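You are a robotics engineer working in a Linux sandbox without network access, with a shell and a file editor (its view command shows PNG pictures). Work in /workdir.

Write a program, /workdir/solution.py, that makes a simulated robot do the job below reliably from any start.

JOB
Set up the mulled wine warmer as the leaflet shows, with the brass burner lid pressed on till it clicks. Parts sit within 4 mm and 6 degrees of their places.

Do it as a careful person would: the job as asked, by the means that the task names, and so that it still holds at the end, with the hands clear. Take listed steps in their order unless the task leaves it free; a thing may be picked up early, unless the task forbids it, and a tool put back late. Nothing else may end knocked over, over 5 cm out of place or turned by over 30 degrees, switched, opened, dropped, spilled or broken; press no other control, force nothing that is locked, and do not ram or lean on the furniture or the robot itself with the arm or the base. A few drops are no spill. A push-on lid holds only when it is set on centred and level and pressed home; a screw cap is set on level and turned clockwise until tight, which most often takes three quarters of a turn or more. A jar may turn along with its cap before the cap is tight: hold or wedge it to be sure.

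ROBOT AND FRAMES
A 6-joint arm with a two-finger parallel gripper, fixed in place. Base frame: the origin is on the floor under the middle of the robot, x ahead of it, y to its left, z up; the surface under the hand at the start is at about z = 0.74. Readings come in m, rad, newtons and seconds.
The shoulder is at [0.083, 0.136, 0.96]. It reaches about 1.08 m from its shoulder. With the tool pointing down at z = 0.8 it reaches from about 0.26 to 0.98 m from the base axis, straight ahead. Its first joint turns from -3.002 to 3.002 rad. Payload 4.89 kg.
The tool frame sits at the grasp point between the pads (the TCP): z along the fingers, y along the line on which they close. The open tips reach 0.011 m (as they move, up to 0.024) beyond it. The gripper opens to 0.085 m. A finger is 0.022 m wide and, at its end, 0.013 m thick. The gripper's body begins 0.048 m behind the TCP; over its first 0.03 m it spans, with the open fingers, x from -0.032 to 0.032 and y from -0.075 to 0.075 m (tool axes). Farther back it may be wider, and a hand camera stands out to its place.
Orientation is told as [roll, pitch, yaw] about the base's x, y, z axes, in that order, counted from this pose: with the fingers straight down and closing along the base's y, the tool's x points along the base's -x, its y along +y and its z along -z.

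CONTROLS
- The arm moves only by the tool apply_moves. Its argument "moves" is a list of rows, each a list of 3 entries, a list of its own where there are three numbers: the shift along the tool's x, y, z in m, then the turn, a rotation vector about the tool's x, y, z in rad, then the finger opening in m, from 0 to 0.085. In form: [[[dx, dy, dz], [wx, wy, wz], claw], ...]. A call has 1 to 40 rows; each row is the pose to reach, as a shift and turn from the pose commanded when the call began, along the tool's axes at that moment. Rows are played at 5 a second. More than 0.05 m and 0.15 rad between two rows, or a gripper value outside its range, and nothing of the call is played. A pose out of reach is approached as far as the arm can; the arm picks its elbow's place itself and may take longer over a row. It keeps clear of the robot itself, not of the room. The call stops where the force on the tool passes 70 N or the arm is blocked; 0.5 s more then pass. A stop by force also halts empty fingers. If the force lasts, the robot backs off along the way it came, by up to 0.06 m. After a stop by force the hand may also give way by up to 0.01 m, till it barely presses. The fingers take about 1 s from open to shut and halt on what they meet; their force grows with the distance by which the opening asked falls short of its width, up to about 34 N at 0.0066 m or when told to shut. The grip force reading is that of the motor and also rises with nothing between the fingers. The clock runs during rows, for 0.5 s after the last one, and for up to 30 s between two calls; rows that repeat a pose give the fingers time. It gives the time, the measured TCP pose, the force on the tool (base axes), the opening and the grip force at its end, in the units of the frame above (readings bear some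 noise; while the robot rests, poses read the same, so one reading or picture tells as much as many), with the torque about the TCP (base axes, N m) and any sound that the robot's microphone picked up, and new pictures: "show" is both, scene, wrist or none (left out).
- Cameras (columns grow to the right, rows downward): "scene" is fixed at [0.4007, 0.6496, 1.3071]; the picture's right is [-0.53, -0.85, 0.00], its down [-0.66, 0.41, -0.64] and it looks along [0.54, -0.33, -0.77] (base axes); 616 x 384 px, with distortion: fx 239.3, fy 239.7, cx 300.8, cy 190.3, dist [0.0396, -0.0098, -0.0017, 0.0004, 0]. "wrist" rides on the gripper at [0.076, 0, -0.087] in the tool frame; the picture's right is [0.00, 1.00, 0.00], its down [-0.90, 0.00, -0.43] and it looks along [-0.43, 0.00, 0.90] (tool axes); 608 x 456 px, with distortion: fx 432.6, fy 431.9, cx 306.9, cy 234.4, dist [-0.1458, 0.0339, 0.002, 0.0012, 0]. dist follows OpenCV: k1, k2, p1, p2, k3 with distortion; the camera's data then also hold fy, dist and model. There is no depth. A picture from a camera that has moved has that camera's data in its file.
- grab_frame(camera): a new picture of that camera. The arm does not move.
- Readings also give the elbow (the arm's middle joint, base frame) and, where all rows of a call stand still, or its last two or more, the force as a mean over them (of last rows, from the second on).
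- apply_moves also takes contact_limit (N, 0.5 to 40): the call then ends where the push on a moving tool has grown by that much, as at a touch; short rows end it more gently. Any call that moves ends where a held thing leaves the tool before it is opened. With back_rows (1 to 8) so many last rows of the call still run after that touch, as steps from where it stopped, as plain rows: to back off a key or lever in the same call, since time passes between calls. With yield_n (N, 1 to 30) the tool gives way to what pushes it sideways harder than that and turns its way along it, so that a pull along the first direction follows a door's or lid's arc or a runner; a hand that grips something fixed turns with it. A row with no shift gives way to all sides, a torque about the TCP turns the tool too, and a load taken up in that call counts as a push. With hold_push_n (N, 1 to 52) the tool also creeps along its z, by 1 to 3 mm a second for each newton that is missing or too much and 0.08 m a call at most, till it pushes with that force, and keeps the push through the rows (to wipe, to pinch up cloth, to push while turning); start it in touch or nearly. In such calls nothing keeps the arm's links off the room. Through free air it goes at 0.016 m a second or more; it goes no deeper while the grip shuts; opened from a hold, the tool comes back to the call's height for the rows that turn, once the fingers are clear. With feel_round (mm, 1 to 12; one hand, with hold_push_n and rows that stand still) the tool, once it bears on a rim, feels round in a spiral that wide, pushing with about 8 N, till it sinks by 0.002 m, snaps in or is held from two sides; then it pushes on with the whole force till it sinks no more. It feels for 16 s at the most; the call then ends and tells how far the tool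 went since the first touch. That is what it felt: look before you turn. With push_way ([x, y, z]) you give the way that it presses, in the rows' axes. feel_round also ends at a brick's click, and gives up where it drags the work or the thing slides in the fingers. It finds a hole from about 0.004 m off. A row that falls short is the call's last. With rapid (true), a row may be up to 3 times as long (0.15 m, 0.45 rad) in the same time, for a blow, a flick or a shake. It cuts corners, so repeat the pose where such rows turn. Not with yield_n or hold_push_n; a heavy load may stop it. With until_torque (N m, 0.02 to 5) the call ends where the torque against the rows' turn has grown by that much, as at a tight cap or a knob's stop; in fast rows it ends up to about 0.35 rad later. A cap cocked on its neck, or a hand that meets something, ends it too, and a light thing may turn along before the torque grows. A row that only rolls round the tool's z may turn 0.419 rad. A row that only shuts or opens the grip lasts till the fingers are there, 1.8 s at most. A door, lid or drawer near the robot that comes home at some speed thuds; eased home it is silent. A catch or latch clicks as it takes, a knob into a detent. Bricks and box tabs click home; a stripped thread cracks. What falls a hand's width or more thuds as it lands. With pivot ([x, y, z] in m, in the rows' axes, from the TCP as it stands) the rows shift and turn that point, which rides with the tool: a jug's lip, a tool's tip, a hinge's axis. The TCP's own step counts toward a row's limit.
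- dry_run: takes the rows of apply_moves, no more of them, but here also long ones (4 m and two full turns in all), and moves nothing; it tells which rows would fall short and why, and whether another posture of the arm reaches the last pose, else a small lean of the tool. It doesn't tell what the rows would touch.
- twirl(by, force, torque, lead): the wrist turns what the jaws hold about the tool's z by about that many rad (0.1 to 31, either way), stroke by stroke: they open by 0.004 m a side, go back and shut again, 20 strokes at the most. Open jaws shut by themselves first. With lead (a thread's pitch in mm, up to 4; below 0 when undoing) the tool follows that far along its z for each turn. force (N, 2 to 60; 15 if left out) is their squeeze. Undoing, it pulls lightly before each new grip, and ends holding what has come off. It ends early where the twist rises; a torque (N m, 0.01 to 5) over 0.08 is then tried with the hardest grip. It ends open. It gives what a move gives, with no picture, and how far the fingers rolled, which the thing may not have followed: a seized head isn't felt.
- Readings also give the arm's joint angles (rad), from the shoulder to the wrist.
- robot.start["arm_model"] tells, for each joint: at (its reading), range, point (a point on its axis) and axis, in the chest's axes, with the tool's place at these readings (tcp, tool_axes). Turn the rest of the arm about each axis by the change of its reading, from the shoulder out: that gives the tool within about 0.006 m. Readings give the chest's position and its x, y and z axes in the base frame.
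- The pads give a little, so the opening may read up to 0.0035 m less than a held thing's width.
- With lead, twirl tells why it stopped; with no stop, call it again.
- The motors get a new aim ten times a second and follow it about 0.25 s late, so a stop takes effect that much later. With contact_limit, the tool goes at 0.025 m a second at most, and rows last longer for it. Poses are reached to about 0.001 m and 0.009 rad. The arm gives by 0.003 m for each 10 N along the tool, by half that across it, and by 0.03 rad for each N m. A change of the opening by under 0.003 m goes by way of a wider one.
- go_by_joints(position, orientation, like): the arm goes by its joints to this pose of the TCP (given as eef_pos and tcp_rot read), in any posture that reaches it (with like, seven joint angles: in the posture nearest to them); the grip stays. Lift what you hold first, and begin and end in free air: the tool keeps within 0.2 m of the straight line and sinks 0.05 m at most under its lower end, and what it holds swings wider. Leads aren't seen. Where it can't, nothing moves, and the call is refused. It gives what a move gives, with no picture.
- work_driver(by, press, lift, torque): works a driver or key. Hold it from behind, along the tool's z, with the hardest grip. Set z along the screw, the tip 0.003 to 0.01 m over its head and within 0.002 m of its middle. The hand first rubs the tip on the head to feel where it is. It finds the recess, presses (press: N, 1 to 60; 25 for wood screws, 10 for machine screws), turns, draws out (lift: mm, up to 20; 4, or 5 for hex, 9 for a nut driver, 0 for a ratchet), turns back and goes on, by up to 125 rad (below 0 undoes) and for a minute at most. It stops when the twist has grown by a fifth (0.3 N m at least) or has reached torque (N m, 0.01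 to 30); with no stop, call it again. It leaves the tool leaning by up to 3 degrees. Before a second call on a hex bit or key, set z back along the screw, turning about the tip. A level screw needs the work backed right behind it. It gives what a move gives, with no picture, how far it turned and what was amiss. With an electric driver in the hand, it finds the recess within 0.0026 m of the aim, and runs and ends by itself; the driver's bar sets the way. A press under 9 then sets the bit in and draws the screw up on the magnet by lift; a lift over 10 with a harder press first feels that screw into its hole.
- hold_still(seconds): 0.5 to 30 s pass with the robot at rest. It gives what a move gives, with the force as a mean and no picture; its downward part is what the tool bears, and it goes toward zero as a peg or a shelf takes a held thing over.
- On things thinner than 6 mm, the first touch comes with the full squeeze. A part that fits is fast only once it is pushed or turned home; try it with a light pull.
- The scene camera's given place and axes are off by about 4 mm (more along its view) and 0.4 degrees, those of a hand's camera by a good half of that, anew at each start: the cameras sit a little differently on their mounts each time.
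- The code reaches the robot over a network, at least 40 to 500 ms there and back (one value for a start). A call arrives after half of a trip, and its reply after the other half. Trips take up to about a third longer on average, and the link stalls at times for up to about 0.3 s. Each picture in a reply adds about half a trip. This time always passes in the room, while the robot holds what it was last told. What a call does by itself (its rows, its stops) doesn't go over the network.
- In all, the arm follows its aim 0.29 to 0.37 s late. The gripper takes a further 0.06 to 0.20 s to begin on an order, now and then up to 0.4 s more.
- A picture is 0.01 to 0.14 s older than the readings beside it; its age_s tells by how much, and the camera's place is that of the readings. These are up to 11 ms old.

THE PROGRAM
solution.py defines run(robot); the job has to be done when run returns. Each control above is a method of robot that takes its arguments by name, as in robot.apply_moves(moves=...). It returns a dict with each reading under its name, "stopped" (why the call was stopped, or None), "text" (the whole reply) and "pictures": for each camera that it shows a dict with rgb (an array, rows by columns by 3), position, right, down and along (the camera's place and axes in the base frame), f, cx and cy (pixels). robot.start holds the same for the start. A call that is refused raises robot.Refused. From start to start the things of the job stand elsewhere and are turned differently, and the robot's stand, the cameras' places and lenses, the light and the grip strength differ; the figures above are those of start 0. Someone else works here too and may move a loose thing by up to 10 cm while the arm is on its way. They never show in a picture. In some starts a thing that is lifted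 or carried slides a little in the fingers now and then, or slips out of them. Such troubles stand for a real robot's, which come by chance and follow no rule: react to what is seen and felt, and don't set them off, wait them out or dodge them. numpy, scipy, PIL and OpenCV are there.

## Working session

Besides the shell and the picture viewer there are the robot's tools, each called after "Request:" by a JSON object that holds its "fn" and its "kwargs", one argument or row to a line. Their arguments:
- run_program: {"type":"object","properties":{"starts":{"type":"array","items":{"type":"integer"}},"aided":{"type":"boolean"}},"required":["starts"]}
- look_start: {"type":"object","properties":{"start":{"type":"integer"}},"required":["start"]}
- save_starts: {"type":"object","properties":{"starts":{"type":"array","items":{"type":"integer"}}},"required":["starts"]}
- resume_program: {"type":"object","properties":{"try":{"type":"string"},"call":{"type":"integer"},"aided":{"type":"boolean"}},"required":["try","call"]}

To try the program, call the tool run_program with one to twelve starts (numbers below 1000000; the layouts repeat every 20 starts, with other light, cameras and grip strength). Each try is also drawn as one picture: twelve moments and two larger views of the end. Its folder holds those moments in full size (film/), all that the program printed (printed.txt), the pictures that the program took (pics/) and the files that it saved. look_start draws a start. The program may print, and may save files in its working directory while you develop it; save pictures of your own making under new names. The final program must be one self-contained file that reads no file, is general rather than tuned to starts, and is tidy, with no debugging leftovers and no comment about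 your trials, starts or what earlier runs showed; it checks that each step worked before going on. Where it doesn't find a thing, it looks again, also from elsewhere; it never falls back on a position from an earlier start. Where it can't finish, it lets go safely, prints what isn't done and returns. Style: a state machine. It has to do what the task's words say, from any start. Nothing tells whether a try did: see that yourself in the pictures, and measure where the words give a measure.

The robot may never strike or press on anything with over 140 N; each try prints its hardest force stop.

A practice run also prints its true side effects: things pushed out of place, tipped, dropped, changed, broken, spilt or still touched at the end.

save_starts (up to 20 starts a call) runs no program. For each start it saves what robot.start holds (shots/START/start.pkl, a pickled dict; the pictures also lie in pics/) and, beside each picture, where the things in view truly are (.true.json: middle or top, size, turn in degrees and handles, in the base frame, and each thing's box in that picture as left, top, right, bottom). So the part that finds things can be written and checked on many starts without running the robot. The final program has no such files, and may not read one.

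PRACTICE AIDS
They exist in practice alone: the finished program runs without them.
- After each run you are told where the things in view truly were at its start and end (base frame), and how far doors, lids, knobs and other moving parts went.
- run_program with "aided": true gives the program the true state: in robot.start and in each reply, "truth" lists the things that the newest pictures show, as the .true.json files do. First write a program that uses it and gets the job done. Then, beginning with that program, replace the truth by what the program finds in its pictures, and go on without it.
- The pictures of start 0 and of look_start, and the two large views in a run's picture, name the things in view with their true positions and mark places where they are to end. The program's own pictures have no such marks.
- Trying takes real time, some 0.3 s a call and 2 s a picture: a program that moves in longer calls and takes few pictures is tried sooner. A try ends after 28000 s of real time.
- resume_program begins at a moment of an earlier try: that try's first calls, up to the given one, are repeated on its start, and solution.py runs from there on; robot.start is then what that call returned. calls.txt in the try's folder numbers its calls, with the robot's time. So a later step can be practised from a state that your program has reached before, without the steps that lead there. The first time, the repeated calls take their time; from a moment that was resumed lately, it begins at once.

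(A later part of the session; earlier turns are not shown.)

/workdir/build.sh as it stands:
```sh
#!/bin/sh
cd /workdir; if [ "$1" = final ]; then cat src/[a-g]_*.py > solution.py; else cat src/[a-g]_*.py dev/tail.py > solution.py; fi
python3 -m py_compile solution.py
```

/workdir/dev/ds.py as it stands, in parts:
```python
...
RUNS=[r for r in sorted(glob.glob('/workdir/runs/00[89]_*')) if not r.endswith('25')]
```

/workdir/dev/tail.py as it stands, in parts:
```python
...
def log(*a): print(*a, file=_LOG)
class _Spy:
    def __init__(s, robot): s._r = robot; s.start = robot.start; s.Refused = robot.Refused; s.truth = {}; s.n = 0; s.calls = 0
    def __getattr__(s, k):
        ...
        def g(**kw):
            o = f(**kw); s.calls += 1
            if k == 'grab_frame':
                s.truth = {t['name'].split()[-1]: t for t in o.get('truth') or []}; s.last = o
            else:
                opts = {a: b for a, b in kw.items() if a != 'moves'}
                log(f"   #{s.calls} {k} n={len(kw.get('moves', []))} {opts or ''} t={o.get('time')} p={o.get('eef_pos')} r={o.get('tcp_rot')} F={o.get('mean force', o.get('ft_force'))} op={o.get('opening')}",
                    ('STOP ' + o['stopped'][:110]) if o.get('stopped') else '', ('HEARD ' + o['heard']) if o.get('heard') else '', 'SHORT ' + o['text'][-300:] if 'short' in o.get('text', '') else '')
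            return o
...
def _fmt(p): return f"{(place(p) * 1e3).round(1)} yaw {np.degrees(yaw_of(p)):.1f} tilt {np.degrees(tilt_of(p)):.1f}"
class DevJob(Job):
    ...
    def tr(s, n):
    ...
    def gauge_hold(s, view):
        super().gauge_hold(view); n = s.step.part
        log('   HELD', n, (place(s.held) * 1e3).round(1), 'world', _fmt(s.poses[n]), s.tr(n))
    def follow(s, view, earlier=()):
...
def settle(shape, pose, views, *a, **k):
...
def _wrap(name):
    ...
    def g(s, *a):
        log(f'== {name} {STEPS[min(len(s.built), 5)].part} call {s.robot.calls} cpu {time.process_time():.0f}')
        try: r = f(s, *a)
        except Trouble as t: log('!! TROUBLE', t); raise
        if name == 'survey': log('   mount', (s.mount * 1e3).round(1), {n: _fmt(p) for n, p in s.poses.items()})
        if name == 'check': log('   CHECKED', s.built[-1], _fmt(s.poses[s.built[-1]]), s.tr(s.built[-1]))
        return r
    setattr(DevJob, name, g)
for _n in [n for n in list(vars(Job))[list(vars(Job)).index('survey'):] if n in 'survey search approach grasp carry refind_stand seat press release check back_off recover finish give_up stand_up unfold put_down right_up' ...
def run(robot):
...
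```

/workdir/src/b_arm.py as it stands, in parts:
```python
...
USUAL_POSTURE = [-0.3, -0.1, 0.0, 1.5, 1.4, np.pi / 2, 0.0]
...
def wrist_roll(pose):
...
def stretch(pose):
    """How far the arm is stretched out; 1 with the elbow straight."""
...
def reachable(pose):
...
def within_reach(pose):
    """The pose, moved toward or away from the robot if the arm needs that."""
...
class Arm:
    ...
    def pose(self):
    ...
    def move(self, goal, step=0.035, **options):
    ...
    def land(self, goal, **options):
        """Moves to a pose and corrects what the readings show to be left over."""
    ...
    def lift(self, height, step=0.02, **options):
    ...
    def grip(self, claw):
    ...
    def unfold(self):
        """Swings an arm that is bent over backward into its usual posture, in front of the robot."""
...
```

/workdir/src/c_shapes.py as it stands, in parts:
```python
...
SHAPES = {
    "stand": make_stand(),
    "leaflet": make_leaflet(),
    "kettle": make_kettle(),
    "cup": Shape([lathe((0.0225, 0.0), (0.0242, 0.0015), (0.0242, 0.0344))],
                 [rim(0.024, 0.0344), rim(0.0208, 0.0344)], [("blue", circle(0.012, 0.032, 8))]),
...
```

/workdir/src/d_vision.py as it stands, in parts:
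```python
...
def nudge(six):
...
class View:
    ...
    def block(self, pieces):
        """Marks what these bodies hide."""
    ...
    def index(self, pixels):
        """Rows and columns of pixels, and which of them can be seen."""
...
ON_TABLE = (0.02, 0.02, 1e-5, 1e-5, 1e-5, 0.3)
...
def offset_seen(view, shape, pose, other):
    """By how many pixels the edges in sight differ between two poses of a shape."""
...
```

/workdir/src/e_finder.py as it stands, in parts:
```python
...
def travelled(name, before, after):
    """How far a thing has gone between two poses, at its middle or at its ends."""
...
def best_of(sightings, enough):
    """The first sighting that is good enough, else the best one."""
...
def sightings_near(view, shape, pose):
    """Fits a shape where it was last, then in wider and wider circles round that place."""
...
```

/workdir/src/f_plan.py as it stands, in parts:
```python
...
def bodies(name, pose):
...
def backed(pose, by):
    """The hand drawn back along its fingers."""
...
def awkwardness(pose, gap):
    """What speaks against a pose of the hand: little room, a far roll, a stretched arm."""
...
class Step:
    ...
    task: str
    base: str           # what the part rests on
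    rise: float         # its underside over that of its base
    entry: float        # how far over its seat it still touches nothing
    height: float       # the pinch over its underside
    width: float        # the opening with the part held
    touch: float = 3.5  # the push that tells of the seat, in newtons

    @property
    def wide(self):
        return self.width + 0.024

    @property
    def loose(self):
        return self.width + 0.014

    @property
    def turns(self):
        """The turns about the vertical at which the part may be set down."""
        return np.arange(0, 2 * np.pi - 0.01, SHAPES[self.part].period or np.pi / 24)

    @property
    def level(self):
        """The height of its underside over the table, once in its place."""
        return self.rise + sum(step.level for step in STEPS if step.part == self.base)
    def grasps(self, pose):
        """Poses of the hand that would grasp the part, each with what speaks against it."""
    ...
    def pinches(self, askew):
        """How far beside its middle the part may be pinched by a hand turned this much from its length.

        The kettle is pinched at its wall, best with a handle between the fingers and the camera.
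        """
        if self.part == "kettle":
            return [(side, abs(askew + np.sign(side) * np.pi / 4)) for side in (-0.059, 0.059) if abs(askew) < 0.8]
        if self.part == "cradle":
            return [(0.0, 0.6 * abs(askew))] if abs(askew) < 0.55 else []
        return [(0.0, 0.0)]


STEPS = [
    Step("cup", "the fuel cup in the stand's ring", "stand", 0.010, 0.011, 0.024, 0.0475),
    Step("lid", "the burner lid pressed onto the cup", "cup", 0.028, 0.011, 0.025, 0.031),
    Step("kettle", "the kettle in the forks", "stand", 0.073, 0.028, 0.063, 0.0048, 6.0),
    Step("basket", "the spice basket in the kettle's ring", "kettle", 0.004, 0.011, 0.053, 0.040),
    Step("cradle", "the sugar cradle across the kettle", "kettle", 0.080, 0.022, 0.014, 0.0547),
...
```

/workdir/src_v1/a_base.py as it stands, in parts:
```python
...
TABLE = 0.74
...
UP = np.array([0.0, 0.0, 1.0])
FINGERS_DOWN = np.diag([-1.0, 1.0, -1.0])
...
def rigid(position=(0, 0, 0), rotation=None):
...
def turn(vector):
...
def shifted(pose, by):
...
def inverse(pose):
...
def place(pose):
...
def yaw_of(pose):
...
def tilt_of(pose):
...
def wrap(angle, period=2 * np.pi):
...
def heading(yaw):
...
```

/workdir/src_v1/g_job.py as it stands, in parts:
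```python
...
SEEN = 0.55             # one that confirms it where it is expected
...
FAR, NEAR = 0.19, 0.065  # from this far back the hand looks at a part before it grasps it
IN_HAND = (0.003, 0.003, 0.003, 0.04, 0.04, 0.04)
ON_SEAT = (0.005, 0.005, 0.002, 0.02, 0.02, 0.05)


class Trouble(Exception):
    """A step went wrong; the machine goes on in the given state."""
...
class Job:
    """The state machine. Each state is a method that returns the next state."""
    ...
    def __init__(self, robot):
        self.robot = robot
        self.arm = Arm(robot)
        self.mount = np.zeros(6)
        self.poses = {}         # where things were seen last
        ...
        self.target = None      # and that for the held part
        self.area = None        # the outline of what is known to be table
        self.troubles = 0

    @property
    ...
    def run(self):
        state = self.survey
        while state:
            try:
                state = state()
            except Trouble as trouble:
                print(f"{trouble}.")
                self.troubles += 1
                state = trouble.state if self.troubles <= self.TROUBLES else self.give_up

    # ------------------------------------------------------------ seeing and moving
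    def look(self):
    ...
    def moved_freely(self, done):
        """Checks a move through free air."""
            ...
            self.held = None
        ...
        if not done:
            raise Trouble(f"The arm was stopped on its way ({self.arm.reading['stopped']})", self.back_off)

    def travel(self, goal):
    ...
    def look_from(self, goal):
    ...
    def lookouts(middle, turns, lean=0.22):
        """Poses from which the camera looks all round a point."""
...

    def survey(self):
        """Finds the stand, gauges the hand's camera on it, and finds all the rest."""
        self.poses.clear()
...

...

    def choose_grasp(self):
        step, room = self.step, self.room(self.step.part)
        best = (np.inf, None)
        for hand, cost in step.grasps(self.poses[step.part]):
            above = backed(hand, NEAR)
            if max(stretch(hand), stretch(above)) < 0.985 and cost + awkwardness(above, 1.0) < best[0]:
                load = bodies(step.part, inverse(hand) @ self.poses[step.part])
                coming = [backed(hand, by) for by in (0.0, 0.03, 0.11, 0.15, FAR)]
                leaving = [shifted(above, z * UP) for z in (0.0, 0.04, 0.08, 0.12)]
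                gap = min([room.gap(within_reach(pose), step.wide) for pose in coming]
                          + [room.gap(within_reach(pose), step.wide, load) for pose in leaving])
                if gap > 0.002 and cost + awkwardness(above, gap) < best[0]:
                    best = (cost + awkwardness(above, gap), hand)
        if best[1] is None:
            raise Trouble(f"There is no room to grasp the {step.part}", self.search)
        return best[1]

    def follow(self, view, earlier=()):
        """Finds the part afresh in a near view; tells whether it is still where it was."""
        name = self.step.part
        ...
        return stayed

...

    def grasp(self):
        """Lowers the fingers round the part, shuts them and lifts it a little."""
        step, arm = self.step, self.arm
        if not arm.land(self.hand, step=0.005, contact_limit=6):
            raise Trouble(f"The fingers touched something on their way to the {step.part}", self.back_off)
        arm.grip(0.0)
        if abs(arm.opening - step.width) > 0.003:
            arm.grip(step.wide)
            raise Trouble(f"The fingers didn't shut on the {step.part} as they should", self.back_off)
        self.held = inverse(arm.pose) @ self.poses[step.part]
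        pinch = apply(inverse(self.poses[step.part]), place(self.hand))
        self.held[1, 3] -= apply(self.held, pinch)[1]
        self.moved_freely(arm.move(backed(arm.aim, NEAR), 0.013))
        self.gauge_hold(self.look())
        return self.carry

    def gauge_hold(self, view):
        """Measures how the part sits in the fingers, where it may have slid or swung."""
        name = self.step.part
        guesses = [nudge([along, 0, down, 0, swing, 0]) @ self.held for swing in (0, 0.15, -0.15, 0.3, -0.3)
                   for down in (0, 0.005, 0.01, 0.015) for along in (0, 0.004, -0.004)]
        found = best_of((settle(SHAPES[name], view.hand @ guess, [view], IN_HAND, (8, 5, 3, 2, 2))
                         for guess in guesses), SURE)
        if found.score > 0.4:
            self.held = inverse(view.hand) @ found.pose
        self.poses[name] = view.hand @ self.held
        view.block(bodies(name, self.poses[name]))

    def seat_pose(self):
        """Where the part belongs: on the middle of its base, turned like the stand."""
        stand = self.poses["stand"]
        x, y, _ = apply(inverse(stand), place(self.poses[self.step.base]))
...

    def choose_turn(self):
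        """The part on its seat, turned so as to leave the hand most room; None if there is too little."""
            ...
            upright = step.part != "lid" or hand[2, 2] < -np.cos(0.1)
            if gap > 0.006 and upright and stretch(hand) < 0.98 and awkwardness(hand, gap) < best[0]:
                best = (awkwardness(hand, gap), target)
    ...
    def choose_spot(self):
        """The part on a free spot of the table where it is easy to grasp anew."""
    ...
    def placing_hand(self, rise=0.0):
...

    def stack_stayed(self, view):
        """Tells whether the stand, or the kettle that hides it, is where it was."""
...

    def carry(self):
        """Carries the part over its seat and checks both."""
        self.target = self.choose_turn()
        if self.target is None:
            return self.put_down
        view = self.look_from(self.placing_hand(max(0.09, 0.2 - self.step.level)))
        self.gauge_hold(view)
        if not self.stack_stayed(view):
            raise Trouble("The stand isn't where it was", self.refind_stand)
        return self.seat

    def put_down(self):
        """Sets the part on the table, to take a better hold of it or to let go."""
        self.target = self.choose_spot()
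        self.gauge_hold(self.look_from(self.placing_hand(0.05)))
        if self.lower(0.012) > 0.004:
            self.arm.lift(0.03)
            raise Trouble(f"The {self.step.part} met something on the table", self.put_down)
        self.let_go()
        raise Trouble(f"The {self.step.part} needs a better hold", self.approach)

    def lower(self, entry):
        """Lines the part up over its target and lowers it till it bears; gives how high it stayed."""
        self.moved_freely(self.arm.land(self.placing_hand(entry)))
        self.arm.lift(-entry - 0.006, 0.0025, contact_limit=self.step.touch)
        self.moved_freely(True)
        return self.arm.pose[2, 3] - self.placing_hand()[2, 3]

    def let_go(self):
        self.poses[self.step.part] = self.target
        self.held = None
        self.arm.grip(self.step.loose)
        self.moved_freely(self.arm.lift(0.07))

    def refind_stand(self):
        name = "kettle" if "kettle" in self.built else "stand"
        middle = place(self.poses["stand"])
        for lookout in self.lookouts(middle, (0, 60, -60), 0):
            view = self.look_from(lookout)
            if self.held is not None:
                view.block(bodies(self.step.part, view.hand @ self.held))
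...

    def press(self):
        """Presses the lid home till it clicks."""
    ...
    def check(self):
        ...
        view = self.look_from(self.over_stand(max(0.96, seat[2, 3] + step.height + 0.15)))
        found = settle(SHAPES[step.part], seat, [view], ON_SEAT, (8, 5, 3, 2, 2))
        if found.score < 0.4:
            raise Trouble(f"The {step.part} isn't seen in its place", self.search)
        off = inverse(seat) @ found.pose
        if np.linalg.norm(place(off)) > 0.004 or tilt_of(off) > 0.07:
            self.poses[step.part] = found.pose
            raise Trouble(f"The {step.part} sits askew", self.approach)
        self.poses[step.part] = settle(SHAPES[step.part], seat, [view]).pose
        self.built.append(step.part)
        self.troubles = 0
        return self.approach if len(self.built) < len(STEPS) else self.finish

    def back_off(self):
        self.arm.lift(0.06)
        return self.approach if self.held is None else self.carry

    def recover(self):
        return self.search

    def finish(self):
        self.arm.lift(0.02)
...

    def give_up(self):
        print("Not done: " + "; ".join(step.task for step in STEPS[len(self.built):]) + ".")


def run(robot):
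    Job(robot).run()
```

```bash
cd /workdir && python3 - <<'E'
def sub(f,a,b,cnt=1):
    s=open(f).read(); assert a in s,(f,a); open(f,'w').write(s.replace(a,b,cnt))
def between(f,a,b,new):
    s=open(f).read(); i=s.index(a); j=s.index(b,i); open(f,'w').write(s[:i]+new+s[j:])
sub('src/f_plan.py','abs(askew + np.sign(side) * np.pi / 4)','abs(askew - np.sign(side) * np.pi / 4)')
G='src/g_job.py'
sub(G,'''IN_HAND = (0.003, 0.003, 0.003, 0.04, 0.04, 0.04)
ON_SEAT = (0.005, 0.005, 0.002, 0.02, 0.02, 0.05)
''','''IN_HAND = (0.003, 0.003, 0.003, 0.04, 0.04, 0.04)
IN_PLACE = (0.005, 0.005, 1e-5, 1e-5, 1e-5, 0.003)
CLOSING_IN = (20, 13, 8, 5, 3, 2, 2)
''')
sub(G,'''        self.area = None        # the outline of what is known to be table
''','''        self.area = None        # the outline of what is known to be table
        self.failed = []        # poses of the hand that were tried for this part in vain
''')
sub(G,'''        state = self.survey
        while state:
            try:
                state = state()
            except Trouble as trouble:
                print(f"{trouble}.")
                self.troubles += 1
                state = trouble.state if self.troubles <= self.TROUBLES else self.give_up
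''','''        state = self.get_ready
        while state:
            try:
                state = state()
            except (Trouble, self.robot.Refused) as trouble:
                print(f"{trouble}.")
                self.troubles += 1
                state = getattr(trouble, "state", self.back_off) if self.troubles <= self.TROUBLES else self.give_up
''')
sub(G,'''            raise Trouble(f"The arm was stopped on its way ({self.arm.reading['stopped']})", self.back_off)''','''            raise Trouble("The arm didn't get where it was sent", self.back_off)''')
sub(G,'''    def survey(self):
''','''    def get_ready(self):
        self.arm.unfold()
        return self.survey

    def survey(self):
''')
between(G,'    def choose_grasp(self):','    def follow(','''    def choose_grasp(self):
        step, room = self.step, self.room(self.step.part)
        best = (np.inf, None)
        for hand, cost in step.grasps(self.poses[step.part]):
            above = backed(hand, NEAR)
            cost += sum(np.abs(hand - other).max() < 0.2 for other in self.failed)
            if reachable(hand) and reachable(above) and cost + awkwardness(above, 1.0) < best[0]:
                load = bodies(step.part, inverse(hand) @ self.poses[step.part])
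                coming = [backed(hand, by) for by in (0.0, 0.03, 0.11, 0.15, FAR)]
                leaving = [shifted(above, z * UP) for z in (0.0, 0.04, 0.08, 0.12)]
                gap = min([room.gap(within_reach(pose), step.wide) for pose in coming]
                          + [room.gap(within_reach(pose), step.wide, load) for pose in leaving])
                if gap > 0.002 and cost + awkwardness(above, gap) < best[0]:
                    best = (cost + awkwardness(above, gap), hand)
        if best[1] is None:
            raise Trouble(f"There is no room to grasp the {step.part}", self.search)
        return best[1]

''')
between(G,'    def grasp(self):','    def seat_pose(','''    def grasp(self):
        """Lowers the fingers round the part, shuts them and lifts it a little."""
        step, arm = self.step, self.arm
        if not arm.land(self.hand, step=0.005, contact_limit=5):
            self.failed.append(self.hand)
            raise Trouble(f"The fingers didn't get round the {step.part}", self.back_off)
        found = settle(SHAPES[step.part], self.poses[step.part], [self.look()], ON_TABLE, CLOSING_IN)
        if found.score < 0.35 or travelled(step.part, self.poses[step.part], found.pose) > 0.003:
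            raise Trouble(f"The {step.part} isn't between the fingers", self.back_off)
        arm.grip(0.0)
        if abs(arm.opening - step.width) > 0.003:
            arm.grip(step.wide)
            self.failed.append(self.hand)
            raise Trouble(f"The fingers didn't shut on the {step.part} as they should", self.back_off)
        self.held = inverse(arm.pose) @ self.poses[step.part]
        self.held[1, 3] -= place(inverse(arm.pose) @ self.hand)[1]
        self.moved_freely(arm.move(backed(arm.aim, NEAR), 0.013))
        self.gauge_hold(self.look())
        return self.carry

    def gauge_hold(self, view):
        """Looks whether the part has slid or swung in the fingers, and how far."""
        name, expected = self.step.part, view.hand @ self.held
        guesses = [nudge([0, 0, down, 0, swing, 0]) @ self.held for swing in (0, 0.2, -0.2) for down in (0, 0.008, 0.016)]
        found = best_of((settle(SHAPES[name], view.hand @ guess, [view], IN_HAND, CLOSING_IN) for guess in guesses), 0.6)
        if found.score > 0.4 and (name == "kettle" or offset_seen(view, SHAPES[name], expected, found.pose) > 3.5):
            self.held = inverse(view.hand) @ found.pose
        self.poses[name] = view.hand @ self.held
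        view.block(bodies(name, self.poses[name]))

''')
sub(G,'''            if gap > 0.006 and upright and stretch(hand) < 0.98 and awkwardness''','''            if gap > 0.006 and upright and reachable(hand) and awkwardness''')
between(G,'    def stack_stayed(self, view):','    def press(self):','''    def carry(self):
        """Carries the part to a point beside and over its seat, and looks at both."""
        self.target = self.choose_turn()
        if self.target is None:
            return self.put_down
        aside = -0.1 if self.held[1, 3] > 0.02 else 0.1 if self.held[1, 3] < -0.02 else 0.06
        view = self.look_from(self.placing_hand(max(0.12, 0.2 - self.step.level)) @ rigid([0.02, aside, 0]))
        self.gauge_hold(view)
        base = self.step.base
        found = settle(SHAPES[base], self.poses[base], [view], IN_PLACE)
        if found.score < SEEN or travelled(base, self.poses[base], found.pose) > 0.004:
            raise Trouble(f"The {base} isn't where it was", self.relocate)
        self.poses[base] = shifted(self.poses[base], 0.6 * (place(found.pose) - place(self.poses[base])))
        return self.seat

    def put_down(self):
        """Sets the part on the table, to take a better hold of it."""
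        self.set_aside()
        raise Trouble(f"The {self.step.part} needs a better hold", self.approach)

    def set_aside(self):
        self.target = self.choose_spot()
        self.gauge_hold(self.look_from(self.placing_hand(0.05)))
        if self.lower(0.008) > 0.005:
            self.arm.lift(0.03)
            raise Trouble(f"The {self.step.part} met something on the table", self.put_down)
        self.let_go()

    def lower(self, entry):
        """Lines the part up over its target and lowers it till it bears; gives how high it stayed."""
        self.moved_freely(self.arm.land(self.placing_hand(entry)))
        self.arm.lift(-entry - 0.006, 0.0012, contact_limit=self.step.touch)
        self.moved_freely(True)
        return self.arm.pose[2, 3] - self.placing_hand()[2, 3]

    def let_go(self):
        self.poses[self.step.part] = self.target
        self.held = None
        self.arm.grip(self.step.loose)
        self.moved_freely(self.arm.lift(0.07))

    def relocate(self):
        """Finds the stand again, or the kettle if that hides it, and with it all that is built."""
        name, views = "kettle" if "kettle" in self.built else "stand", []
        for lookout in self.lookouts(place(self.poses["stand"]), (-60, 0, 60), 0):
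            views.append(self.look_from(shifted(lookout, -0.04 * UP)))
            if self.held is not None:
                self.gauge_hold(views[-1])
        found = best_of((found for view in views for found in sightings_near(view, SHAPES[name], self.poses[name])), 0.85)
        found = settle(SHAPES[name], found.pose, views)
        if found.score < SEEN:
            raise Trouble(f"The {name} wasn't found", self.relocate)
        if travelled(name, self.poses[name], found.pose) < 0.003:
            return self.seat
        change = found.pose @ inverse(self.poses[name])
        for thing in ["stand", *self.built]:
            self.poses[thing] = change @ self.poses[thing]
        return self.carry

    def seat(self):
        """Lowers the part into its seat; where it stays on the rim, tries again a little to each side."""
        step = self.step
        self.target = middle = self.choose_turn()
        if self.target is None:
            return self.put_down
        self.travel(self.placing_hand(step.entry + 0.04))
        self.moved_freely(self.arm.move(self.placing_hand(step.entry + 0.004), 0.013))
        for offset in step.probes:
            self.gauge_hold(self.look())
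            self.target = middle @ offset
            short = self.lower(step.entry)
            if -0.0055 < short < (0.0048 if step.part == "lid" else 0.0035):
                return self.press if step.part == "lid" else self.check
            self.moved_freely(self.arm.lift(max(0.004, step.entry - short), 0.005))
        raise Trouble(f"The {step.part} didn't go into its seat", self.carry)

''')
sub(G,'''        found = settle(SHAPES[step.part], seat, [view], ON_SEAT, (8, 5, 3, 2, 2))
        if found.score < 0.4:
            raise Trouble(f"The {step.part} isn't seen in its place", self.search)
        off = inverse(seat) @ found.pose
        if np.linalg.norm(place(off)) > 0.004 or tilt_of(off) > 0.07:
            self.poses[step.part] = found.pose
            raise Trouble(f"The {step.part} sits askew", self.approach)
        self.poses[step.part] = settle(SHAPES[step.part], seat, [view]).pose
        self.built.append(step.part)
        self.troubles = 0
''','''        found = settle(SHAPES[step.part], seat, [view], ON_TABLE, (8, 5, 3, 2, 2))
        if found.score < 0.4:
            raise Trouble(f"The {step.part} isn't seen in its place", self.search)
        self.poses[step.part] = found.pose
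        if travelled(step.part, self.seat_pose(), found.pose) > 0.004:
            raise Trouble(f"The {step.part} sits askew", self.approach)
        self.built.append(step.part)
        self.failed.clear()
        self.troubles = 0
''')
sub(G,'''    def back_off(self):
        self.arm.lift(0.06)
        return self.approach if self.held is None else self.carry

    def recover(self):
        return self.search
''','''    def back_off(self):
        self.arm.move(within_reach(backed(self.arm.aim, NEAR)), 0.013, contact_limit=15)
        return self.survey if self.area is None else self.approach if self.held is None else self.carry

    def recover(self):
        self.poses[self.step.part] = level([*place(self.arm.pose)[:2], TABLE])
        return self.search
''')
sub(G,'''    def give_up(self):
''','''    def give_up(self):
        """Puts down what the hand holds, clears the work and tells what is left to do."""
        try:
            if self.held is not None:
                self.set_aside()
            self.arm.lift(max(0.0, 1.05 - self.arm.aim[2, 3]), contact_limit=10)
        except (Trouble, self.robot.Refused) as trouble:
            print(f"{trouble}.")
''')
sub('src/f_plan.py','''    @property
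    def level(self):''','''    @property
    def probes(self):
        """Offsets from the seat at which to try it, one after the other."""
        shifts = [rigid(0.0015 * heading(way)) for way in np.radians([0, 180, 60, 240, 120, 300])]
        turns = [level(0 * UP, yaw) for yaw in (0.02, -0.02) if SHAPES[self.part].period]
        return [np.eye(4), *shifts, *turns]

    @property
    def level(self):''')
# dev tail
T='dev/tail.py'
sub(T,"'survey search approach grasp carry refind_stand seat","'survey search approach grasp carry relocate seat")
sub(T,"'SHORT ' + o['text'][-300:] if 'short' in o.get('text', '') else '')","'SHORT ' + o['text'][max(0, o['text'].index('short') - 60):][:260].replace('\\n', ' ') if 'short' in o.get('text', '') else '')")
sub(T,'''        super().gauge_hold(view); n = s.step.part
        log('   HELD', n, (place(s.held) * 1e3).round(1), 'world', _fmt(s.poses[n]), s.tr(n))''','''        old = s.held; super().gauge_hold(view); n = s.step.part
        log('   HELD', n, 'same' if s.held is old else 'NEW', (place(s.held) * 1e3).round(1), 'world', _fmt(s.poses[n]), s.tr(n))''')
sub(T,'''            if k == 'grab_frame':
''','''            if k == 'grab_frame':
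                for t in o.get('truth') or []:
                    was = s.last_seen.get(t['name']); s.last_seen[t['name']] = t
                    if was and t['name'].split()[-1] != s.part and 'leaflet' not in t['name'] and np.abs(np.subtract(was['centre'], t['centre'])).max() > .0035: log('   NOTE moved', t['name'], was['centre'], t['centre'], t['tilt'])
''')
sub(T,"s.n = 0; s.calls = 0","s.n = 0; s.calls = 0; s.last_seen = {}; s.part = None")
sub(T,'''        try: r = f(s, *a)
''','''        s.robot.part = STEPS[min(len(s.built), 5)].part
        try: r = f(s, *a)
''')
E
cat > dev/t6.py <<'E'
exec(open('/workdir/dev/ds.py').read())
CAL=pickle.load(open('/workdir/dev/cal.pkl','rb'))
class R: start=pickle.load(open('/workdir/shots/0/start.pkl','rb'))
for run in RUNS:
    j=Job(R);j.poses=dict(CAL[run][2]);line=run[-2:];t0=time.process_time()
    for st in STEPS:
        n=st.part;h=j.choose_grasp();g=j.room(n).gap(h,st.wide);j.held=inverse(h)@j.poses[n];j.target=j.choose_turn()
        line+=f" | {n[:3]} g{min(g,.099)*1e3:.0f} r{np.degrees(wrist_roll(h)):.0f}"+(f" L{np.pi-tilt_of(h):.2f}" if np.pi-tilt_of(h)>.01 else '')+(f" s{stretch(backed(h,NEAR)):.2f}" if stretch(h)>.93 else '')
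        if n=='kettle': line+=f" a{np.degrees(wrap(yaw_of(h)-yaw_of(j.poses[n]),np.pi))*np.sign(j.held[1,3]):.0f}"
        if j.target is None: line+=' REGRASP';j.target=j.seat_pose()
        else: line+=f" /{min(j.room(n,*j.built).gap(j.placing_hand(),st.loose),.099)*1e3:.0f}"
        j.poses[n]=j.target;j.built.append(n);j.held=None
    print(line)
E
./build.sh && python3 dev/t6.py
```

```text
20 | cup g38 r5 /17 | lid g46 r1 /19 | ket g99 r-35 a-45 /21 | bas g26 r115 L0.60 REGRASP | cra g99 r-12 /67 | loa g30 r5 /53
21 | cup g99 r-2 /17 | lid g37 r2 /19 | ket g75 r-33 a-45 /21 | bas g33 r-1 /46 | cra g44 r-62 /67 | loa g62 r-7 /78
22 | cup g24 r39 /17 | lid g40 r4 /19 | ket g99 r-21 a-45 /21 | bas g93 r-4 /46 | cra g57 r22 s0.97 /67 | loa g66 r-0 /71
23 | cup g40 r3 /17 | lid g25 r13 /19 | ket g44 r111 a-45 /21 | bas g99 r-2 /23 | cra g66 r-83 /67 | loa g98 r0 /56
24 | cup g49 r5 /17 | lid g97 r6 /19 | ket g99 r-23 a-45 /21 | bas g99 r-2 /17 | cra g46 r-68 /67 | loa g24 r61 L0.30 s0.97 /54
26 | cup g40 r-40 /17 | lid g58 r-1 /19 | ket g99 r-46 a-45 /21 | bas g83 r1 /46 | cra g99 r-64 /67 | loa g52 r-0 /75
27 | cup g62 r4 /17 | lid g99 r2 /19 | ket g99 r-8 a-45 /21 | bas g28 r7 /17 | cra g64 r66 /67 | loa g99 r-1 /54
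28 | cup g40 r6 /17 | lid g99 r-3 /19 | ket g87 r26 a-45 /21 | bas g28 r2 /46 | cra g33 r-65 /58 | loa g29 r1 L0.15 s0.97 /71
29 | cup g36 r-3 /17 | lid g36 r5 s0.94 /19 | ket g76 r32 a-45 /21 | bas g99 r6 L0.15 s0.93 /34 | cra g36 r-17 /47 | loa g99 r3 /78
30 | cup g40 r7 /17 | lid g99 r1 /19 | ket g91 r30 a-45 /21 | bas g37 r-7 /46 | cra g99 r-50 /67 | loa g23 r-23 /75
31 | cup g26 r-0 /17 | lid g25 r-21 /19 | ket g95 r-26 a-45 /21 | bas g26 r3 /46 | cra g61 r-37 /67 | loa g80 r-7 /71
32 | cup g65 r7 /17 | lid g41 r1 /19 | ket g97 r15 a-45 /21 | bas g99 r-6 /17 | cra g92 r9 /67 | loa g28 r-22 /53
33 | cup g52 r3 /17 | lid g91 r3 /19 | ket g99 r30 L0.30 s0.94 a-45 /8 | bas g39 r2 /46 | cra g29 r-54 /58 | loa g99 r-2 /78
34 | cup g57 r4 /17 | lid g33 r61 L0.30 s0.96 REGRASP | ket g99 r35 a-45 /21 | bas g30 r46 /46 | cra g61 r36 /67 | loa g99 r-4 /75
35 | cup g43 r-7 /17 | lid g40 r1 /19 | ket g99 r11 a-45 /21 | bas g66 r5 /17 | cra g41 r-78 /67 | loa g99 r-3 /54
36 | cup g38 r42 /17 | lid g69 r0 /19 | ket g99 r27 a-45 /21 | bas g32 r2 /17 | cra g26 r-88 /67 | loa g99 r-2 /53
37 | cup g29 r-19 /17 | lid g32 r-5 /19 | ket g99 r34 a-45 /21 | bas g95 r-1 /23 | cra g99 r-7 /67 | loa g47 r1 /56
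38 | cup g31 r-5 /17 | lid g45 r-3 /19 | ket g99 r8 a-45 /21 | bas g86 r-5 /23 | cra g31 r-87 /58 | loa g99 r7 /56
39 | cup g34 r3 /17 | lid g21 r50 /19 | ket g91 r-5 a-45 /21 | bas g47 r2 /45 | cra g99 r-72 /67 | loa g71 r3 /66
```

Request:
{"fn": "run_program", "kwargs": {
  "starts": [0,12,13,14,25],
  "aided": true
}}

```text
start 0: the program ran to its end; ended at 325 s after 167 calls; force stops 0; side effects: ww lid is still touched; picture: runs/012_start0/film.png
truly, at the start (base frame, m): iron warmer stand middle [0.527, 0.148, 0.825], turned 91.0 degrees; fuel cup middle [0.633, -0.074, 0.757], turned 119.0 degrees; copper kettle middle [0.571, 0.544, 0.784], turned 140.0 degrees; spice basket middle [0.543, 0.0, 0.769], turned 68.0 degrees; sugar cradle middle [0.69, -0.226, 0.748], turned -43.0 degrees; sugar loaf middle [0.713, 0.119, 0.791], turned -86.0 degrees; brass burner lid middle [0.399, 0.03, 0.751], turned 148.0 degrees
truly, at the end (base frame, m): iron warmer stand middle [0.527, 0.149, 0.825], turned 91.0 degrees; fuel cup middle [0.689, 0.312, 0.757], turned 90.0 degrees; copper kettle middle [0.571, 0.544, 0.784], turned 140.0 degrees; spice basket middle [0.543, 0.0, 0.769], turned 68.0 degrees; sugar cradle middle [0.69, -0.226, 0.748], turned -43.0 degrees; sugar loaf middle [0.713, 0.119, 0.791], turned -86.0 degrees; brass burner lid middle [0.689, 0.312, 0.779], turned 89.0 degrees; leaflet middle [0.946, 0.175, 0.873], turned -81.0 degrees
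The arm didn't get where it was sent.
The cup isn't where it was.
The lid didn't click.
The cup isn't where it was.
The lid didn't click.
The cup isn't where it was.
The lid didn't click.
The cup isn't where it was.
The lid didn't click.
The arm didn't get where it was sent.
Not done: the burner lid pressed onto the cup; the kettle in the forks; the spice basket in the kettle's ring; the sugar cradle across the kettle; the sugar loaf in the cradle.

start 12: the program ran to its end; ended at 318 s after 176 calls; force stops 0; side effects: ww lid is still touched; picture: runs/012_start12/film.png
truly, at the start (base frame, m): iron warmer stand middle [0.596, 0.26, 0.825], turned -87.0 degrees; fuel cup middle [0.532, -0.082, 0.757], turned -64.0 degrees; copper kettle middle [0.55, 0.494, 0.784], turned 9.0 degrees; spice basket middle [0.646, -0.128, 0.769], turned -76.0 degrees; sugar cradle middle [0.44, 0.084, 0.748], turned -179.0 degrees; sugar loaf middle [0.636, 0.064, 0.791], turned 166.0 degrees; brass burner lid middle [0.472, 0.193, 0.751], turned 39.0 degrees
truly, at the end (base frame, m): iron warmer stand middle [0.596, 0.26, 0.825], turned -87.0 degrees; fuel cup middle [0.745, 0.174, 0.757], turned -97.0 degrees; copper kettle middle [0.55, 0.494, 0.784], turned 9.0 degrees; spice basket middle [0.646, -0.128, 0.769], turned -76.0 degrees; sugar cradle middle [0.44, 0.084, 0.748], turned -179.0 degrees; sugar loaf middle [0.636, 0.064, 0.791], turned 166.0 degrees; brass burner lid middle [0.745, 0.174, 0.779], turned -15.0 degrees; leaflet middle [0.93, 0.202, 0.873], turned -88.0 degrees
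The arm didn't get where it was sent.
The cup isn't where it was.
The lid didn't click.
The cup isn't where it was.
The lid didn't click.
The cup isn't where it was.
The lid didn't click.
The cup isn't where it was.
The lid didn't click.
The arm didn't get where it was sent.
Not done: the burner lid pressed onto the cup; the kettle in the forks; the spice basket in the kettle's ring; the sugar cradle across the kettle; the sugar loaf in the cradle.

start 13: the program ran to its end; ended at 295 s after 152 calls; force stops 0; side effects: ww lid is still touched; picture: runs/012_start13/film.png
truly, at the start (base frame, m): iron warmer stand middle [0.546, -0.286, 0.825], turned 139.0 degrees; fuel cup middle [0.764, -0.372, 0.757], turned 25.0 degrees; copper kettle middle [1.011, -0.195, 0.784], turned -32.0 degrees; spice basket middle [0.438, -0.658, 0.769], turned 172.0 degrees; sugar cradle middle [0.647, -0.485, 0.748], turned -89.0 degrees; sugar loaf middle [0.39, -0.582, 0.791], turned -119.0 degrees; brass burner lid middle [0.359, -0.402, 0.751], turned -141.0 degrees
truly, at the end (base frame, m): iron warmer stand middle [0.547, -0.286, 0.825], turned 139.0 degrees; fuel cup middle [0.463, -0.434, 0.757], turned -13.0 degrees; copper kettle middle [1.011, -0.195, 0.784], turned -32.0 degrees; spice basket middle [0.438, -0.658, 0.769], turned 172.0 degrees; sugar cradle middle [0.647, -0.485, 0.748], turned -89.0 degrees; sugar loaf middle [0.39, -0.582, 0.791], turned -119.0 degrees; brass burner lid middle [0.463, -0.434, 0.779], turned -149.0 degrees; leaflet middle [0.863, -0.597, 0.873], turned -127.0 degrees
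The arm didn't get where it was sent.
The cup isn't where it was.
The lid didn't click.
The cup isn't where it was.
The lid didn't click.
The cup isn't where it was.
The lid didn't click.
The cup isn't where it was.
The lid didn't click.
The arm didn't get where it was sent.
Not done: the burner lid pressed onto the cup; the kettle in the forks; the spice basket in the kettle's ring; the sugar cradle across the kettle; the sugar loaf in the cradle.

start 14: the program ran to its end; ended at 442 s after 290 calls; force stops 0; side effects: ww lid is still touched; picture: runs/012_start14/film.png
truly, at the start (base frame, m): iron warmer stand middle [0.47, -0.342, 0.825], turned 133.0 degrees; fuel cup middle [0.278, -0.586, 0.757], turned -168.0 degrees; copper kettle middle [0.69, -0.204, 0.784], turned 145.0 degrees; spice basket middle [0.432, -0.704, 0.769], turned 139.0 degrees; sugar cradle middle [0.449, -0.566, 0.748], turned -31.0 degrees; sugar loaf middle [0.336, -0.731, 0.791], turned 37.0 degrees; brass burner lid middle [0.556, -0.805, 0.751], turned 24.0 degrees
truly, at the end (base frame, m): iron warmer stand middle [0.47, -0.346, 0.825], turned 134.0 degrees; fuel cup middle [0.327, -0.603, 0.757], turned 156.0 degrees; copper kettle middle [0.69, -0.204, 0.784], turned 145.0 degrees; spice basket middle [0.432, -0.704, 0.769], turned 139.0 degrees; sugar cradle middle [0.449, -0.566, 0.748], turned -31.0 degrees; sugar loaf middle [0.336, -0.731, 0.791], turned 37.0 degrees; brass burner lid middle [0.327, -0.603, 0.779], turned -48.0 degrees; leaflet middle [0.774, -0.603, 0.873], turned -148.0 degrees
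The lid slipped out of the fingers.
The arm didn't get where it was sent.
The cup isn't where it was.
The cup isn't where it was.
The lid didn't click.
The cup isn't where it was.
The lid didn't click.
The cup isn't where it was.
The lid didn't go into its seat.
The arm didn't get where it was sent.
Not done: the burner lid pressed onto the cup; the kettle in the forks; the spice basket in the kettle's ring; the sugar cradle across the kettle; the sugar loaf in the cradle.

start 25: the program ran to its end; ended at 301 s after 202 calls; force stops 0; side effects: none; picture: runs/012_start25/film.png
truly, at the start (base frame, m): iron warmer stand middle [0.291, -0.568, 0.825], turned -66.0 degrees; fuel cup middle [0.11, -0.388, 0.757], turned 154.0 degrees; copper kettle middle [0.56, -0.489, 0.784], turned -139.0 degrees; spice basket middle [0.099, -0.747, 0.769], turned 27.0 degrees; sugar cradle middle [0.025, -0.633, 0.748], turned 157.0 degrees; sugar loaf middle [-0.123, -0.765, 0.791], turned -18.0 degrees; brass burner lid middle [0.057, -0.504, 0.751], turned 77.0 degrees
truly, at the end (base frame, m): iron warmer stand middle [0.291, -0.568, 0.825], turned -66.0 degrees; copper kettle middle [0.56, -0.489, 0.784], turned -139.0 degrees; spice basket middle [0.099, -0.747, 0.769], turned 27.0 degrees; sugar cradle middle [0.025, -0.633, 0.748], turned 157.0 degrees; brass burner lid middle [0.057, -0.504, 0.751], turned 77.0 degrees
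it found no way there; nothing moved.
The arm didn't get where it was sent.
The arm didn't get where it was sent.
The arm didn't get where it was sent.
The arm didn't get where it was sent.
The arm didn't get where it was sent.
The arm didn't get where it was sent.
The arm didn't get where it was sent.
The arm didn't get where it was sent.
Not done: the fuel cup in the stand's ring; the burner lid pressed onto the cup; the kettle in the forks; the spice basket in the kettle's ring; the sugar cradle across the kettle; the sugar loaf in the cradle.
```

```bash
cd /workdir; sed -n "/== seat lid/,/== relocate/p" runs/012_start13/log.txt | head -32 | cut -c1-230; echo; head -14 runs/012_start25/log.txt | cut -c1-420
```

```text
== seat lid call 55 cpu 34
   #56 apply_moves n=7  t=118.1 p=[0.5471, -0.2878, 0.8652] r=[0.002, -0.002, -1.494] F=[1.0, -0.2, -0.3] op=0.0308   
   #57 apply_moves n=4  t=119.7 p=[0.5474, -0.2876, 0.8282] r=[0.0, -0.002, -1.494] F=[-0.3, 0.7, 0.5] op=0.0308   
   #58 look
      settle lid 1 0.95 [ 547.7 -287.   793.5] yaw -25.7 tilt 0.7
   HELD lid same [ 0.   0.1 35.3] world [ 547.5 -287.6  792.9] yaw -25.6 tilt 0.2  TRUE [0.547, -0.287] foot 0.793 yaw -160.0 tilt 0
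   #59 apply_moves n=2  t=121.2 p=[0.5473, -0.2878, 0.8239] r=[0.0, -0.002, -1.494] F=[-0.2, 0.3, -0.1] op=0.0308   
   #60 apply_moves n=2  t=122.4 p=[0.5465, -0.2853, 0.8241] r=[-0.007, 0.002, -1.494] F=[0.6, -0.2, -0.6] op=0.0308   
   #61 apply_moves n=2  t=123.6 p=[0.5457, -0.2873, 0.825] r=[0.002, -0.001, -1.494] F=[-0.7, 0.5, -0.5] op=0.0308   
   #62 apply_moves n=2  t=124.8 p=[0.5465, -0.2852, 0.8249] r=[0.002, -0.001, -1.494] F=[-0.5, -0.7, -1.1] op=0.0308   
   #63 apply_moves n=2  t=125.9 p=[0.5462, -0.2863, 0.8239] r=[-0.007, 0.001, -1.503] F=[0.8, -0.1, -0.1] op=0.0308   
   #64 apply_moves n=16 {'contact_limit': 3.5} t=128.6 p=[0.5462, -0.2871, 0.8147] r=[-0.007, 0.001, -1.503] F=[-0.2, 0.0, 0.7] op=0.0308 STOP stopped in row 10: the force on the tool changed by as much as was asked; the commanded
== press lid call 64 cpu 34
   #65 apply_moves n=15 {'hold_push_n': 45} t=132.4 p=[0.5472, -0.2879, 0.8112] r=[-0.002, 0.0, -1.503] F=[-4.74, 5.07, 37.91] op=0.0308  HEARD snap 
== check lid call 65 cpu 34
   #66 apply_moves n=2  t=134.9 p=[0.5473, -0.2879, 0.8116] r=[-0.002, 0.0, -1.503] F=[-0.17, 0.14, 0.01] op=0.0454   
   #67 apply_moves n=5  t=136.7 p=[0.5452, -0.288, 0.8613] r=[-0.007, 0.002, -1.503] F=[-0.4, -0.1, 0.0] op=0.0457   
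!! TROUBLE The arm didn't get where it was sent
== back_off lid call 67 cpu 34
   #68 apply_moves n=7 {'contact_limit': 15} t=140.3 p=[0.5461, -0.2854, 0.9281] r=[-0.007, 0.002, -1.503] F=[0.4, 0.6, 0.2] op=0.0457   
== approach lid call 68 cpu 34
   #69 apply_moves n=5  t=143.1 p=[0.5484, -0.2846, 1.0039] r=[-0.005, -0.002, -1.494] F=[-0.3, -0.9, 0.3] op=0.0852   
   #70 look
      settle lid 1 0.88 [ 547.4 -288.1  778. ] yaw -25.5 tilt 0.0
      settle lid 1 0.88 [ 547.4 -288.1  778. ] yaw -25.4 tilt 0.0
   FOLLOW lid True [ 547.4 -288.1  778. ] yaw -25.4 tilt 0.0  TRUE [0.547, -0.287] foot 0.778 yaw -161.0 tilt 0
   #71 apply_moves n=5  t=145.2 p=[0.5502, -0.2848, 0.8796] r=[0.0, -0.002, -1.485] F=[0.6, -0.2, 0.2] op=0.0553   
   #72 look
      settle lid 1 0.96 [ 547.2 -287.5  778. ] yaw -18.6 tilt 0.0
      settle lid 2 0.88 [ 547.2 -287.6  778. ] yaw -13.1 tilt 0.0
   FOLLOW lid True [ 547.2 -287.6  778. ] yaw -13.1 tilt 0.0  TRUE [0.547, -0.287] foot 0.778 yaw -161.0 tilt 0
== grasp lid call 72 cpu 36

== back_off cup call 0 cpu 1
   #1 apply_moves n=6 {'contact_limit': 15} t=3.7 p=[-0.1306, -0.3655, 1.167] r=[0.0, 0.0, 0.0] F=[-0.6, 1.0, 0.7] op=0.0852   
== survey cup call 1 cpu 1
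      settle stand 1 1.00 [ 287.4 -567.9  740. ] yaw -65.2 tilt 0.0
      settle stand 1 1.00 [ 287.4 -567.9  740. ] yaw -65.2 tilt 0.0
   #3 apply_moves n=15  t=8.9 p=[0.2712, -0.535, 1.1605] r=[0.0, -0.218, 0.121] F=[0.5, 0.1, 0.5] op=0.0852   
   #4 look
   #5 apply_moves n=8  t=11.8 p=[0.2704, -0.5357, 1.1603] r=[0.002, -0.218, -0.754] F=[-0.7, 0.1, -0.2] op=0.0852   
   #6 look
   #7 apply_moves n=8  t=13.4 p=[0.2701, -0.5362, 1.1605] r=[0.003, -0.22, -0.887] F=[0.3, -0.1, 0.7] op=0.0852   SHORT n: row 2 (row 2: joint 6 at its end (1 is at the shoulder); short by 0.001 m and 0.122 rad) joints allow a turn about the tool's z of: [0.0, -6.109] chest position: [0.0, 0.0, 0.9601] chest axes: [[1.0, 0.0, 0.0], [0.0, 1.0, 0.0], [0.0, 0.0, 1.0]]
   #8 look
   #9 apply_moves n=8  t=14.9 p=[0.2695, -0.5368, 1.1607] r=[0.002, -0.22, -0.887] F=[0.0, 0.4, 0.4] op=0.0852   SHORT n: row 1 (row 1: joint 6 at its end (1 is at the shoulder); short by 0.001 m and 0.122 rad) joints allow a turn about the tool's z of: [0.0, -6.109] chest position: [0.0, 0.0, 0.9601] chest axes: [[1.0, 0.0, 0.0], [0.0, 1.0, 0.0], [0.0, 0.0, 1.0]]
   #10 look
   #11 apply_moves n=8  t=16.2 p=[0.2682, -0.5371, 1.1608] r=[0.002, -0.22, -0.887] F=[0.2, 0.6, -0.5] op=0.0852   SHORT n: row 1 (row 1: joint 6 at its end (1 is at the shoulder); short by 0.001 m and 0.122 rad) joints allow a turn about the tool's z of: [0.0, -6.109] chest position: [0.0, 0.0, 0.9601] chest axes: [[1.0, 0.0, 0.0], [0.0, 1.0, 0.0], [0.0, 0.0, 1.0]]
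```

```bash
cd /workdir && sed -n "/== press lid/,/== approach/p" runs/011_start13/log.txt | cut -c1-200; cat > solution.py <<'E'
def run(robot):
    def mv(rows,**k):
        o=robot.apply_moves(moves=rows,**k); print(k,o['time'],o['eef_pos'],o['ft_force'],o.get('mean force'),o['opening'],o['stopped']); return o
    o=mv([[[0,0,0],[0,0,0],0.0]]*15,hold_push_n=45); print(o['text'][:900])
    o=mv([[[0,0,0],[0,0,0],0.0]]*2)
    o=mv([[[0,0,0],[0,0,0],0.045]]*2)
    o=mv([[[0,0,0],[0,0,0],0.045]]*2)
    for k in range(4): mv([[[0,0,-.01],[0,0,0],0.045]]*2)
E
```

```text
== press lid call 63 cpu 31
   #64 apply_moves n=15 {'hold_push_n': 45} t=129.4 p=[0.5481, -0.2873, 0.8114] r=[-0.001, 0.005, 0.091] F=[-4.18, 5.46, 37.83] op=0.0308  HEARD snap 
== check lid call 64 cpu 31
   #65 apply_moves n=2  t=131.8 p=[0.5481, -0.2873, 0.8117] r=[-0.001, 0.005, 0.091] F=[-0.13, 0.0, 0.16] op=0.0454   
   #66 apply_moves n=5  t=133.6 p=[0.5483, -0.2846, 0.8639] r=[0.002, 0.012, 0.091] F=[-0.3, -0.3, -0.9] op=0.0455   
   #67 apply_moves n=23  t=139.0 p=[0.5452, -0.2885, 0.9628] r=[0.005, -0.002, -2.285] F=[-0.5, 0.6, 0.1] op=0.0851   
   #68 look
      settle lid 1 0.89 [ 547.5 -287.4  779.3] yaw 64.4 tilt 0.4
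      settle lid 1 0.89 [ 547.2 -287.7  778. ] yaw 64.3 tilt 0.0
   CHECKED lid [ 547.2 -287.7  778. ] yaw 64.3 tilt 0.0  TRUE [0.547, -0.287] foot 0.778 yaw -70.0 tilt 0
== approach kettle call 68 cpu 32
```

Request:
{"fn": "resume_program", "kwargs": {
  "try": "012_start13",
  "call": 64
}}

```text
start 13: the program ran to its end; ended at 142 s after 8 calls; force stops 0; side effects: none; picture: runs/013_start13/film.png
truly, at the start (base frame, m): iron warmer stand middle [0.546, -0.286, 0.825], turned 139.0 degrees; fuel cup middle [0.764, -0.372, 0.757], turned 25.0 degrees; copper kettle middle [1.011, -0.195, 0.784], turned -32.0 degrees; spice basket middle [0.438, -0.658, 0.769], turned 172.0 degrees; sugar cradle middle [0.647, -0.485, 0.748], turned -89.0 degrees; sugar loaf middle [0.39, -0.582, 0.791], turned -119.0 degrees; brass burner lid middle [0.359, -0.402, 0.751], turned -141.0 degrees
truly, at the end (base frame, m): iron warmer stand middle [0.546, -0.286, 0.825], turned 139.0 degrees; fuel cup middle [0.547, -0.287, 0.767], turned -25.0 degrees; copper kettle middle [1.011, -0.195, 0.784], turned -32.0 degrees; spice basket middle [0.438, -0.658, 0.769], turned 172.0 degrees; sugar cradle middle [0.647, -0.485, 0.748], turned -89.0 degrees; sugar loaf middle [0.39, -0.582, 0.791], turned -119.0 degrees; brass burner lid middle [0.547, -0.287, 0.789], turned -161.0 degrees; leaflet middle [0.863, -0.597, 0.873], turned -127.0 degrees
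{'hold_push_n': 45} 131.5 [0.5469, -0.2875, 0.8113] [-4.6, 6.9, 44.2] [-4.22, 6.01, 38.13] 0.0309 None
time: 131.5
eef_pos: [0.5469, -0.2875, 0.8113]
tcp_rot: [0.002, -0.002, -1.503]
ft_force: [-4.6, 6.9, 44.2]
mean force: [-4.22, 6.01, 38.13]
ft_torque: [0.3, 0.29, -0.05]
opening: 0.0309
grip_force: 19.6
joint angles: [-0.773, 0.452, 0.0, 1.951, 2.405, 1.571, 0.731]
elbow: [0.1998, -0.1276, 1.3427]
joints allow a turn about the tool's z of: [2.269, -3.665]
chest position: [-0.0007, 0.0005, 0.9601]
chest axes: [[1.0, 0.0, 0.0009], [0.0, 1.0, -0.0006], [-0.0009, 0.0006, 1.0]]
heard: snap
{} 132.7 [0.5469, -0.2875, 0.8113] [-5.1, 7.0, 44.4] [-4.46, 6.94, 44.58] 0.0309 None
{} 135.1 [0.547, -0.2874, 0.8117] [0.2, -0.8, 0.0] [-0.12, -0.05, 0.02] 0.0453 None
{} 136.3 [0.547, -0.2874, 0.8117] [-0.2, 0.4, 0.2] [0.21, 0.2, 0.07] 0.0453 None
{} 138.1 [0.5474, -0.2875, 0.809] [-0.9, 2.2, 19.2] None 0.0475 None
{} 139.4 [0.5472, -0.2876, 0.8106] [0.4, -0.5, 0.3] None 0.0448 stopped in row 2: the held thing left the tool; the commanded pose is now the measured one
{} 140.6 [0.5465, -0.2886, 0.8209] [0.4, 0.3, -0.8] None 0.0448 None
{} 141.7 [0.5466, -0.2884, 0.8317] [0.3, -1.2, 0.2] None 0.0448 None
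```

```bash
cd /workdir && cat src/a_base.py src/b_arm.py > solution.py && cat >> solution.py <<'E'
def fk(robot,like):
    model=robot.start['arm_model'];pose=rigid(robot.start["chest position"], np.transpose(robot.start["chest axes"]))
    for point, axis, angle in zip(model["point"], model["axis"], np.array(like) - model["at"]):
        pose = pose @ rigid(point, turn(angle * np.array(axis))) @ inverse(rigid(point))
    return pose @ rigid(model["tcp"], np.transpose(model["tool_axes"]))
def run(robot):
    def go(like,use=True):
        pose=fk(robot,like);a=Rotation.from_matrix(pose[:3, :3] @ FINGERS_DOWN).as_euler("xyz")
        try:
            o=robot.go_by_joints(position=place(pose).tolist(), orientation=a.tolist(), **({'like':list(map(float,like))} if use else {}))
            print('OK',np.round(like,2),place(pose).round(2),o['eef_pos'],o['joint angles'],o['time'],o['stopped']);return True
        except robot.Refused as e: print('NO',np.round(like,2),place(pose).round(2),a.round(2),e);return False
    j=np.array(robot.start['joint angles']);U=np.array(USUAL_POSTURE)
    for t in (1,.5,.34,.25,.1,.05):
        if go(j+t*(U-j)): break
    for q in ([1.42,-1.5,0,1.3,-.2,1.571,1.42],[1.42,-1.3,0,1.1,-.2,1.571,1.42],[1.42,-1.,0,.9,-.1,1.571,1.42],[1.42,-.7,0,.8,.1,1.571,1.42],[1.42,-.4,0,.8,.4,1.571,1.42],[1.42,-.1,0,1.1,1.,1.571,1.42]): go(q)
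E
```

```text
(no output)
```

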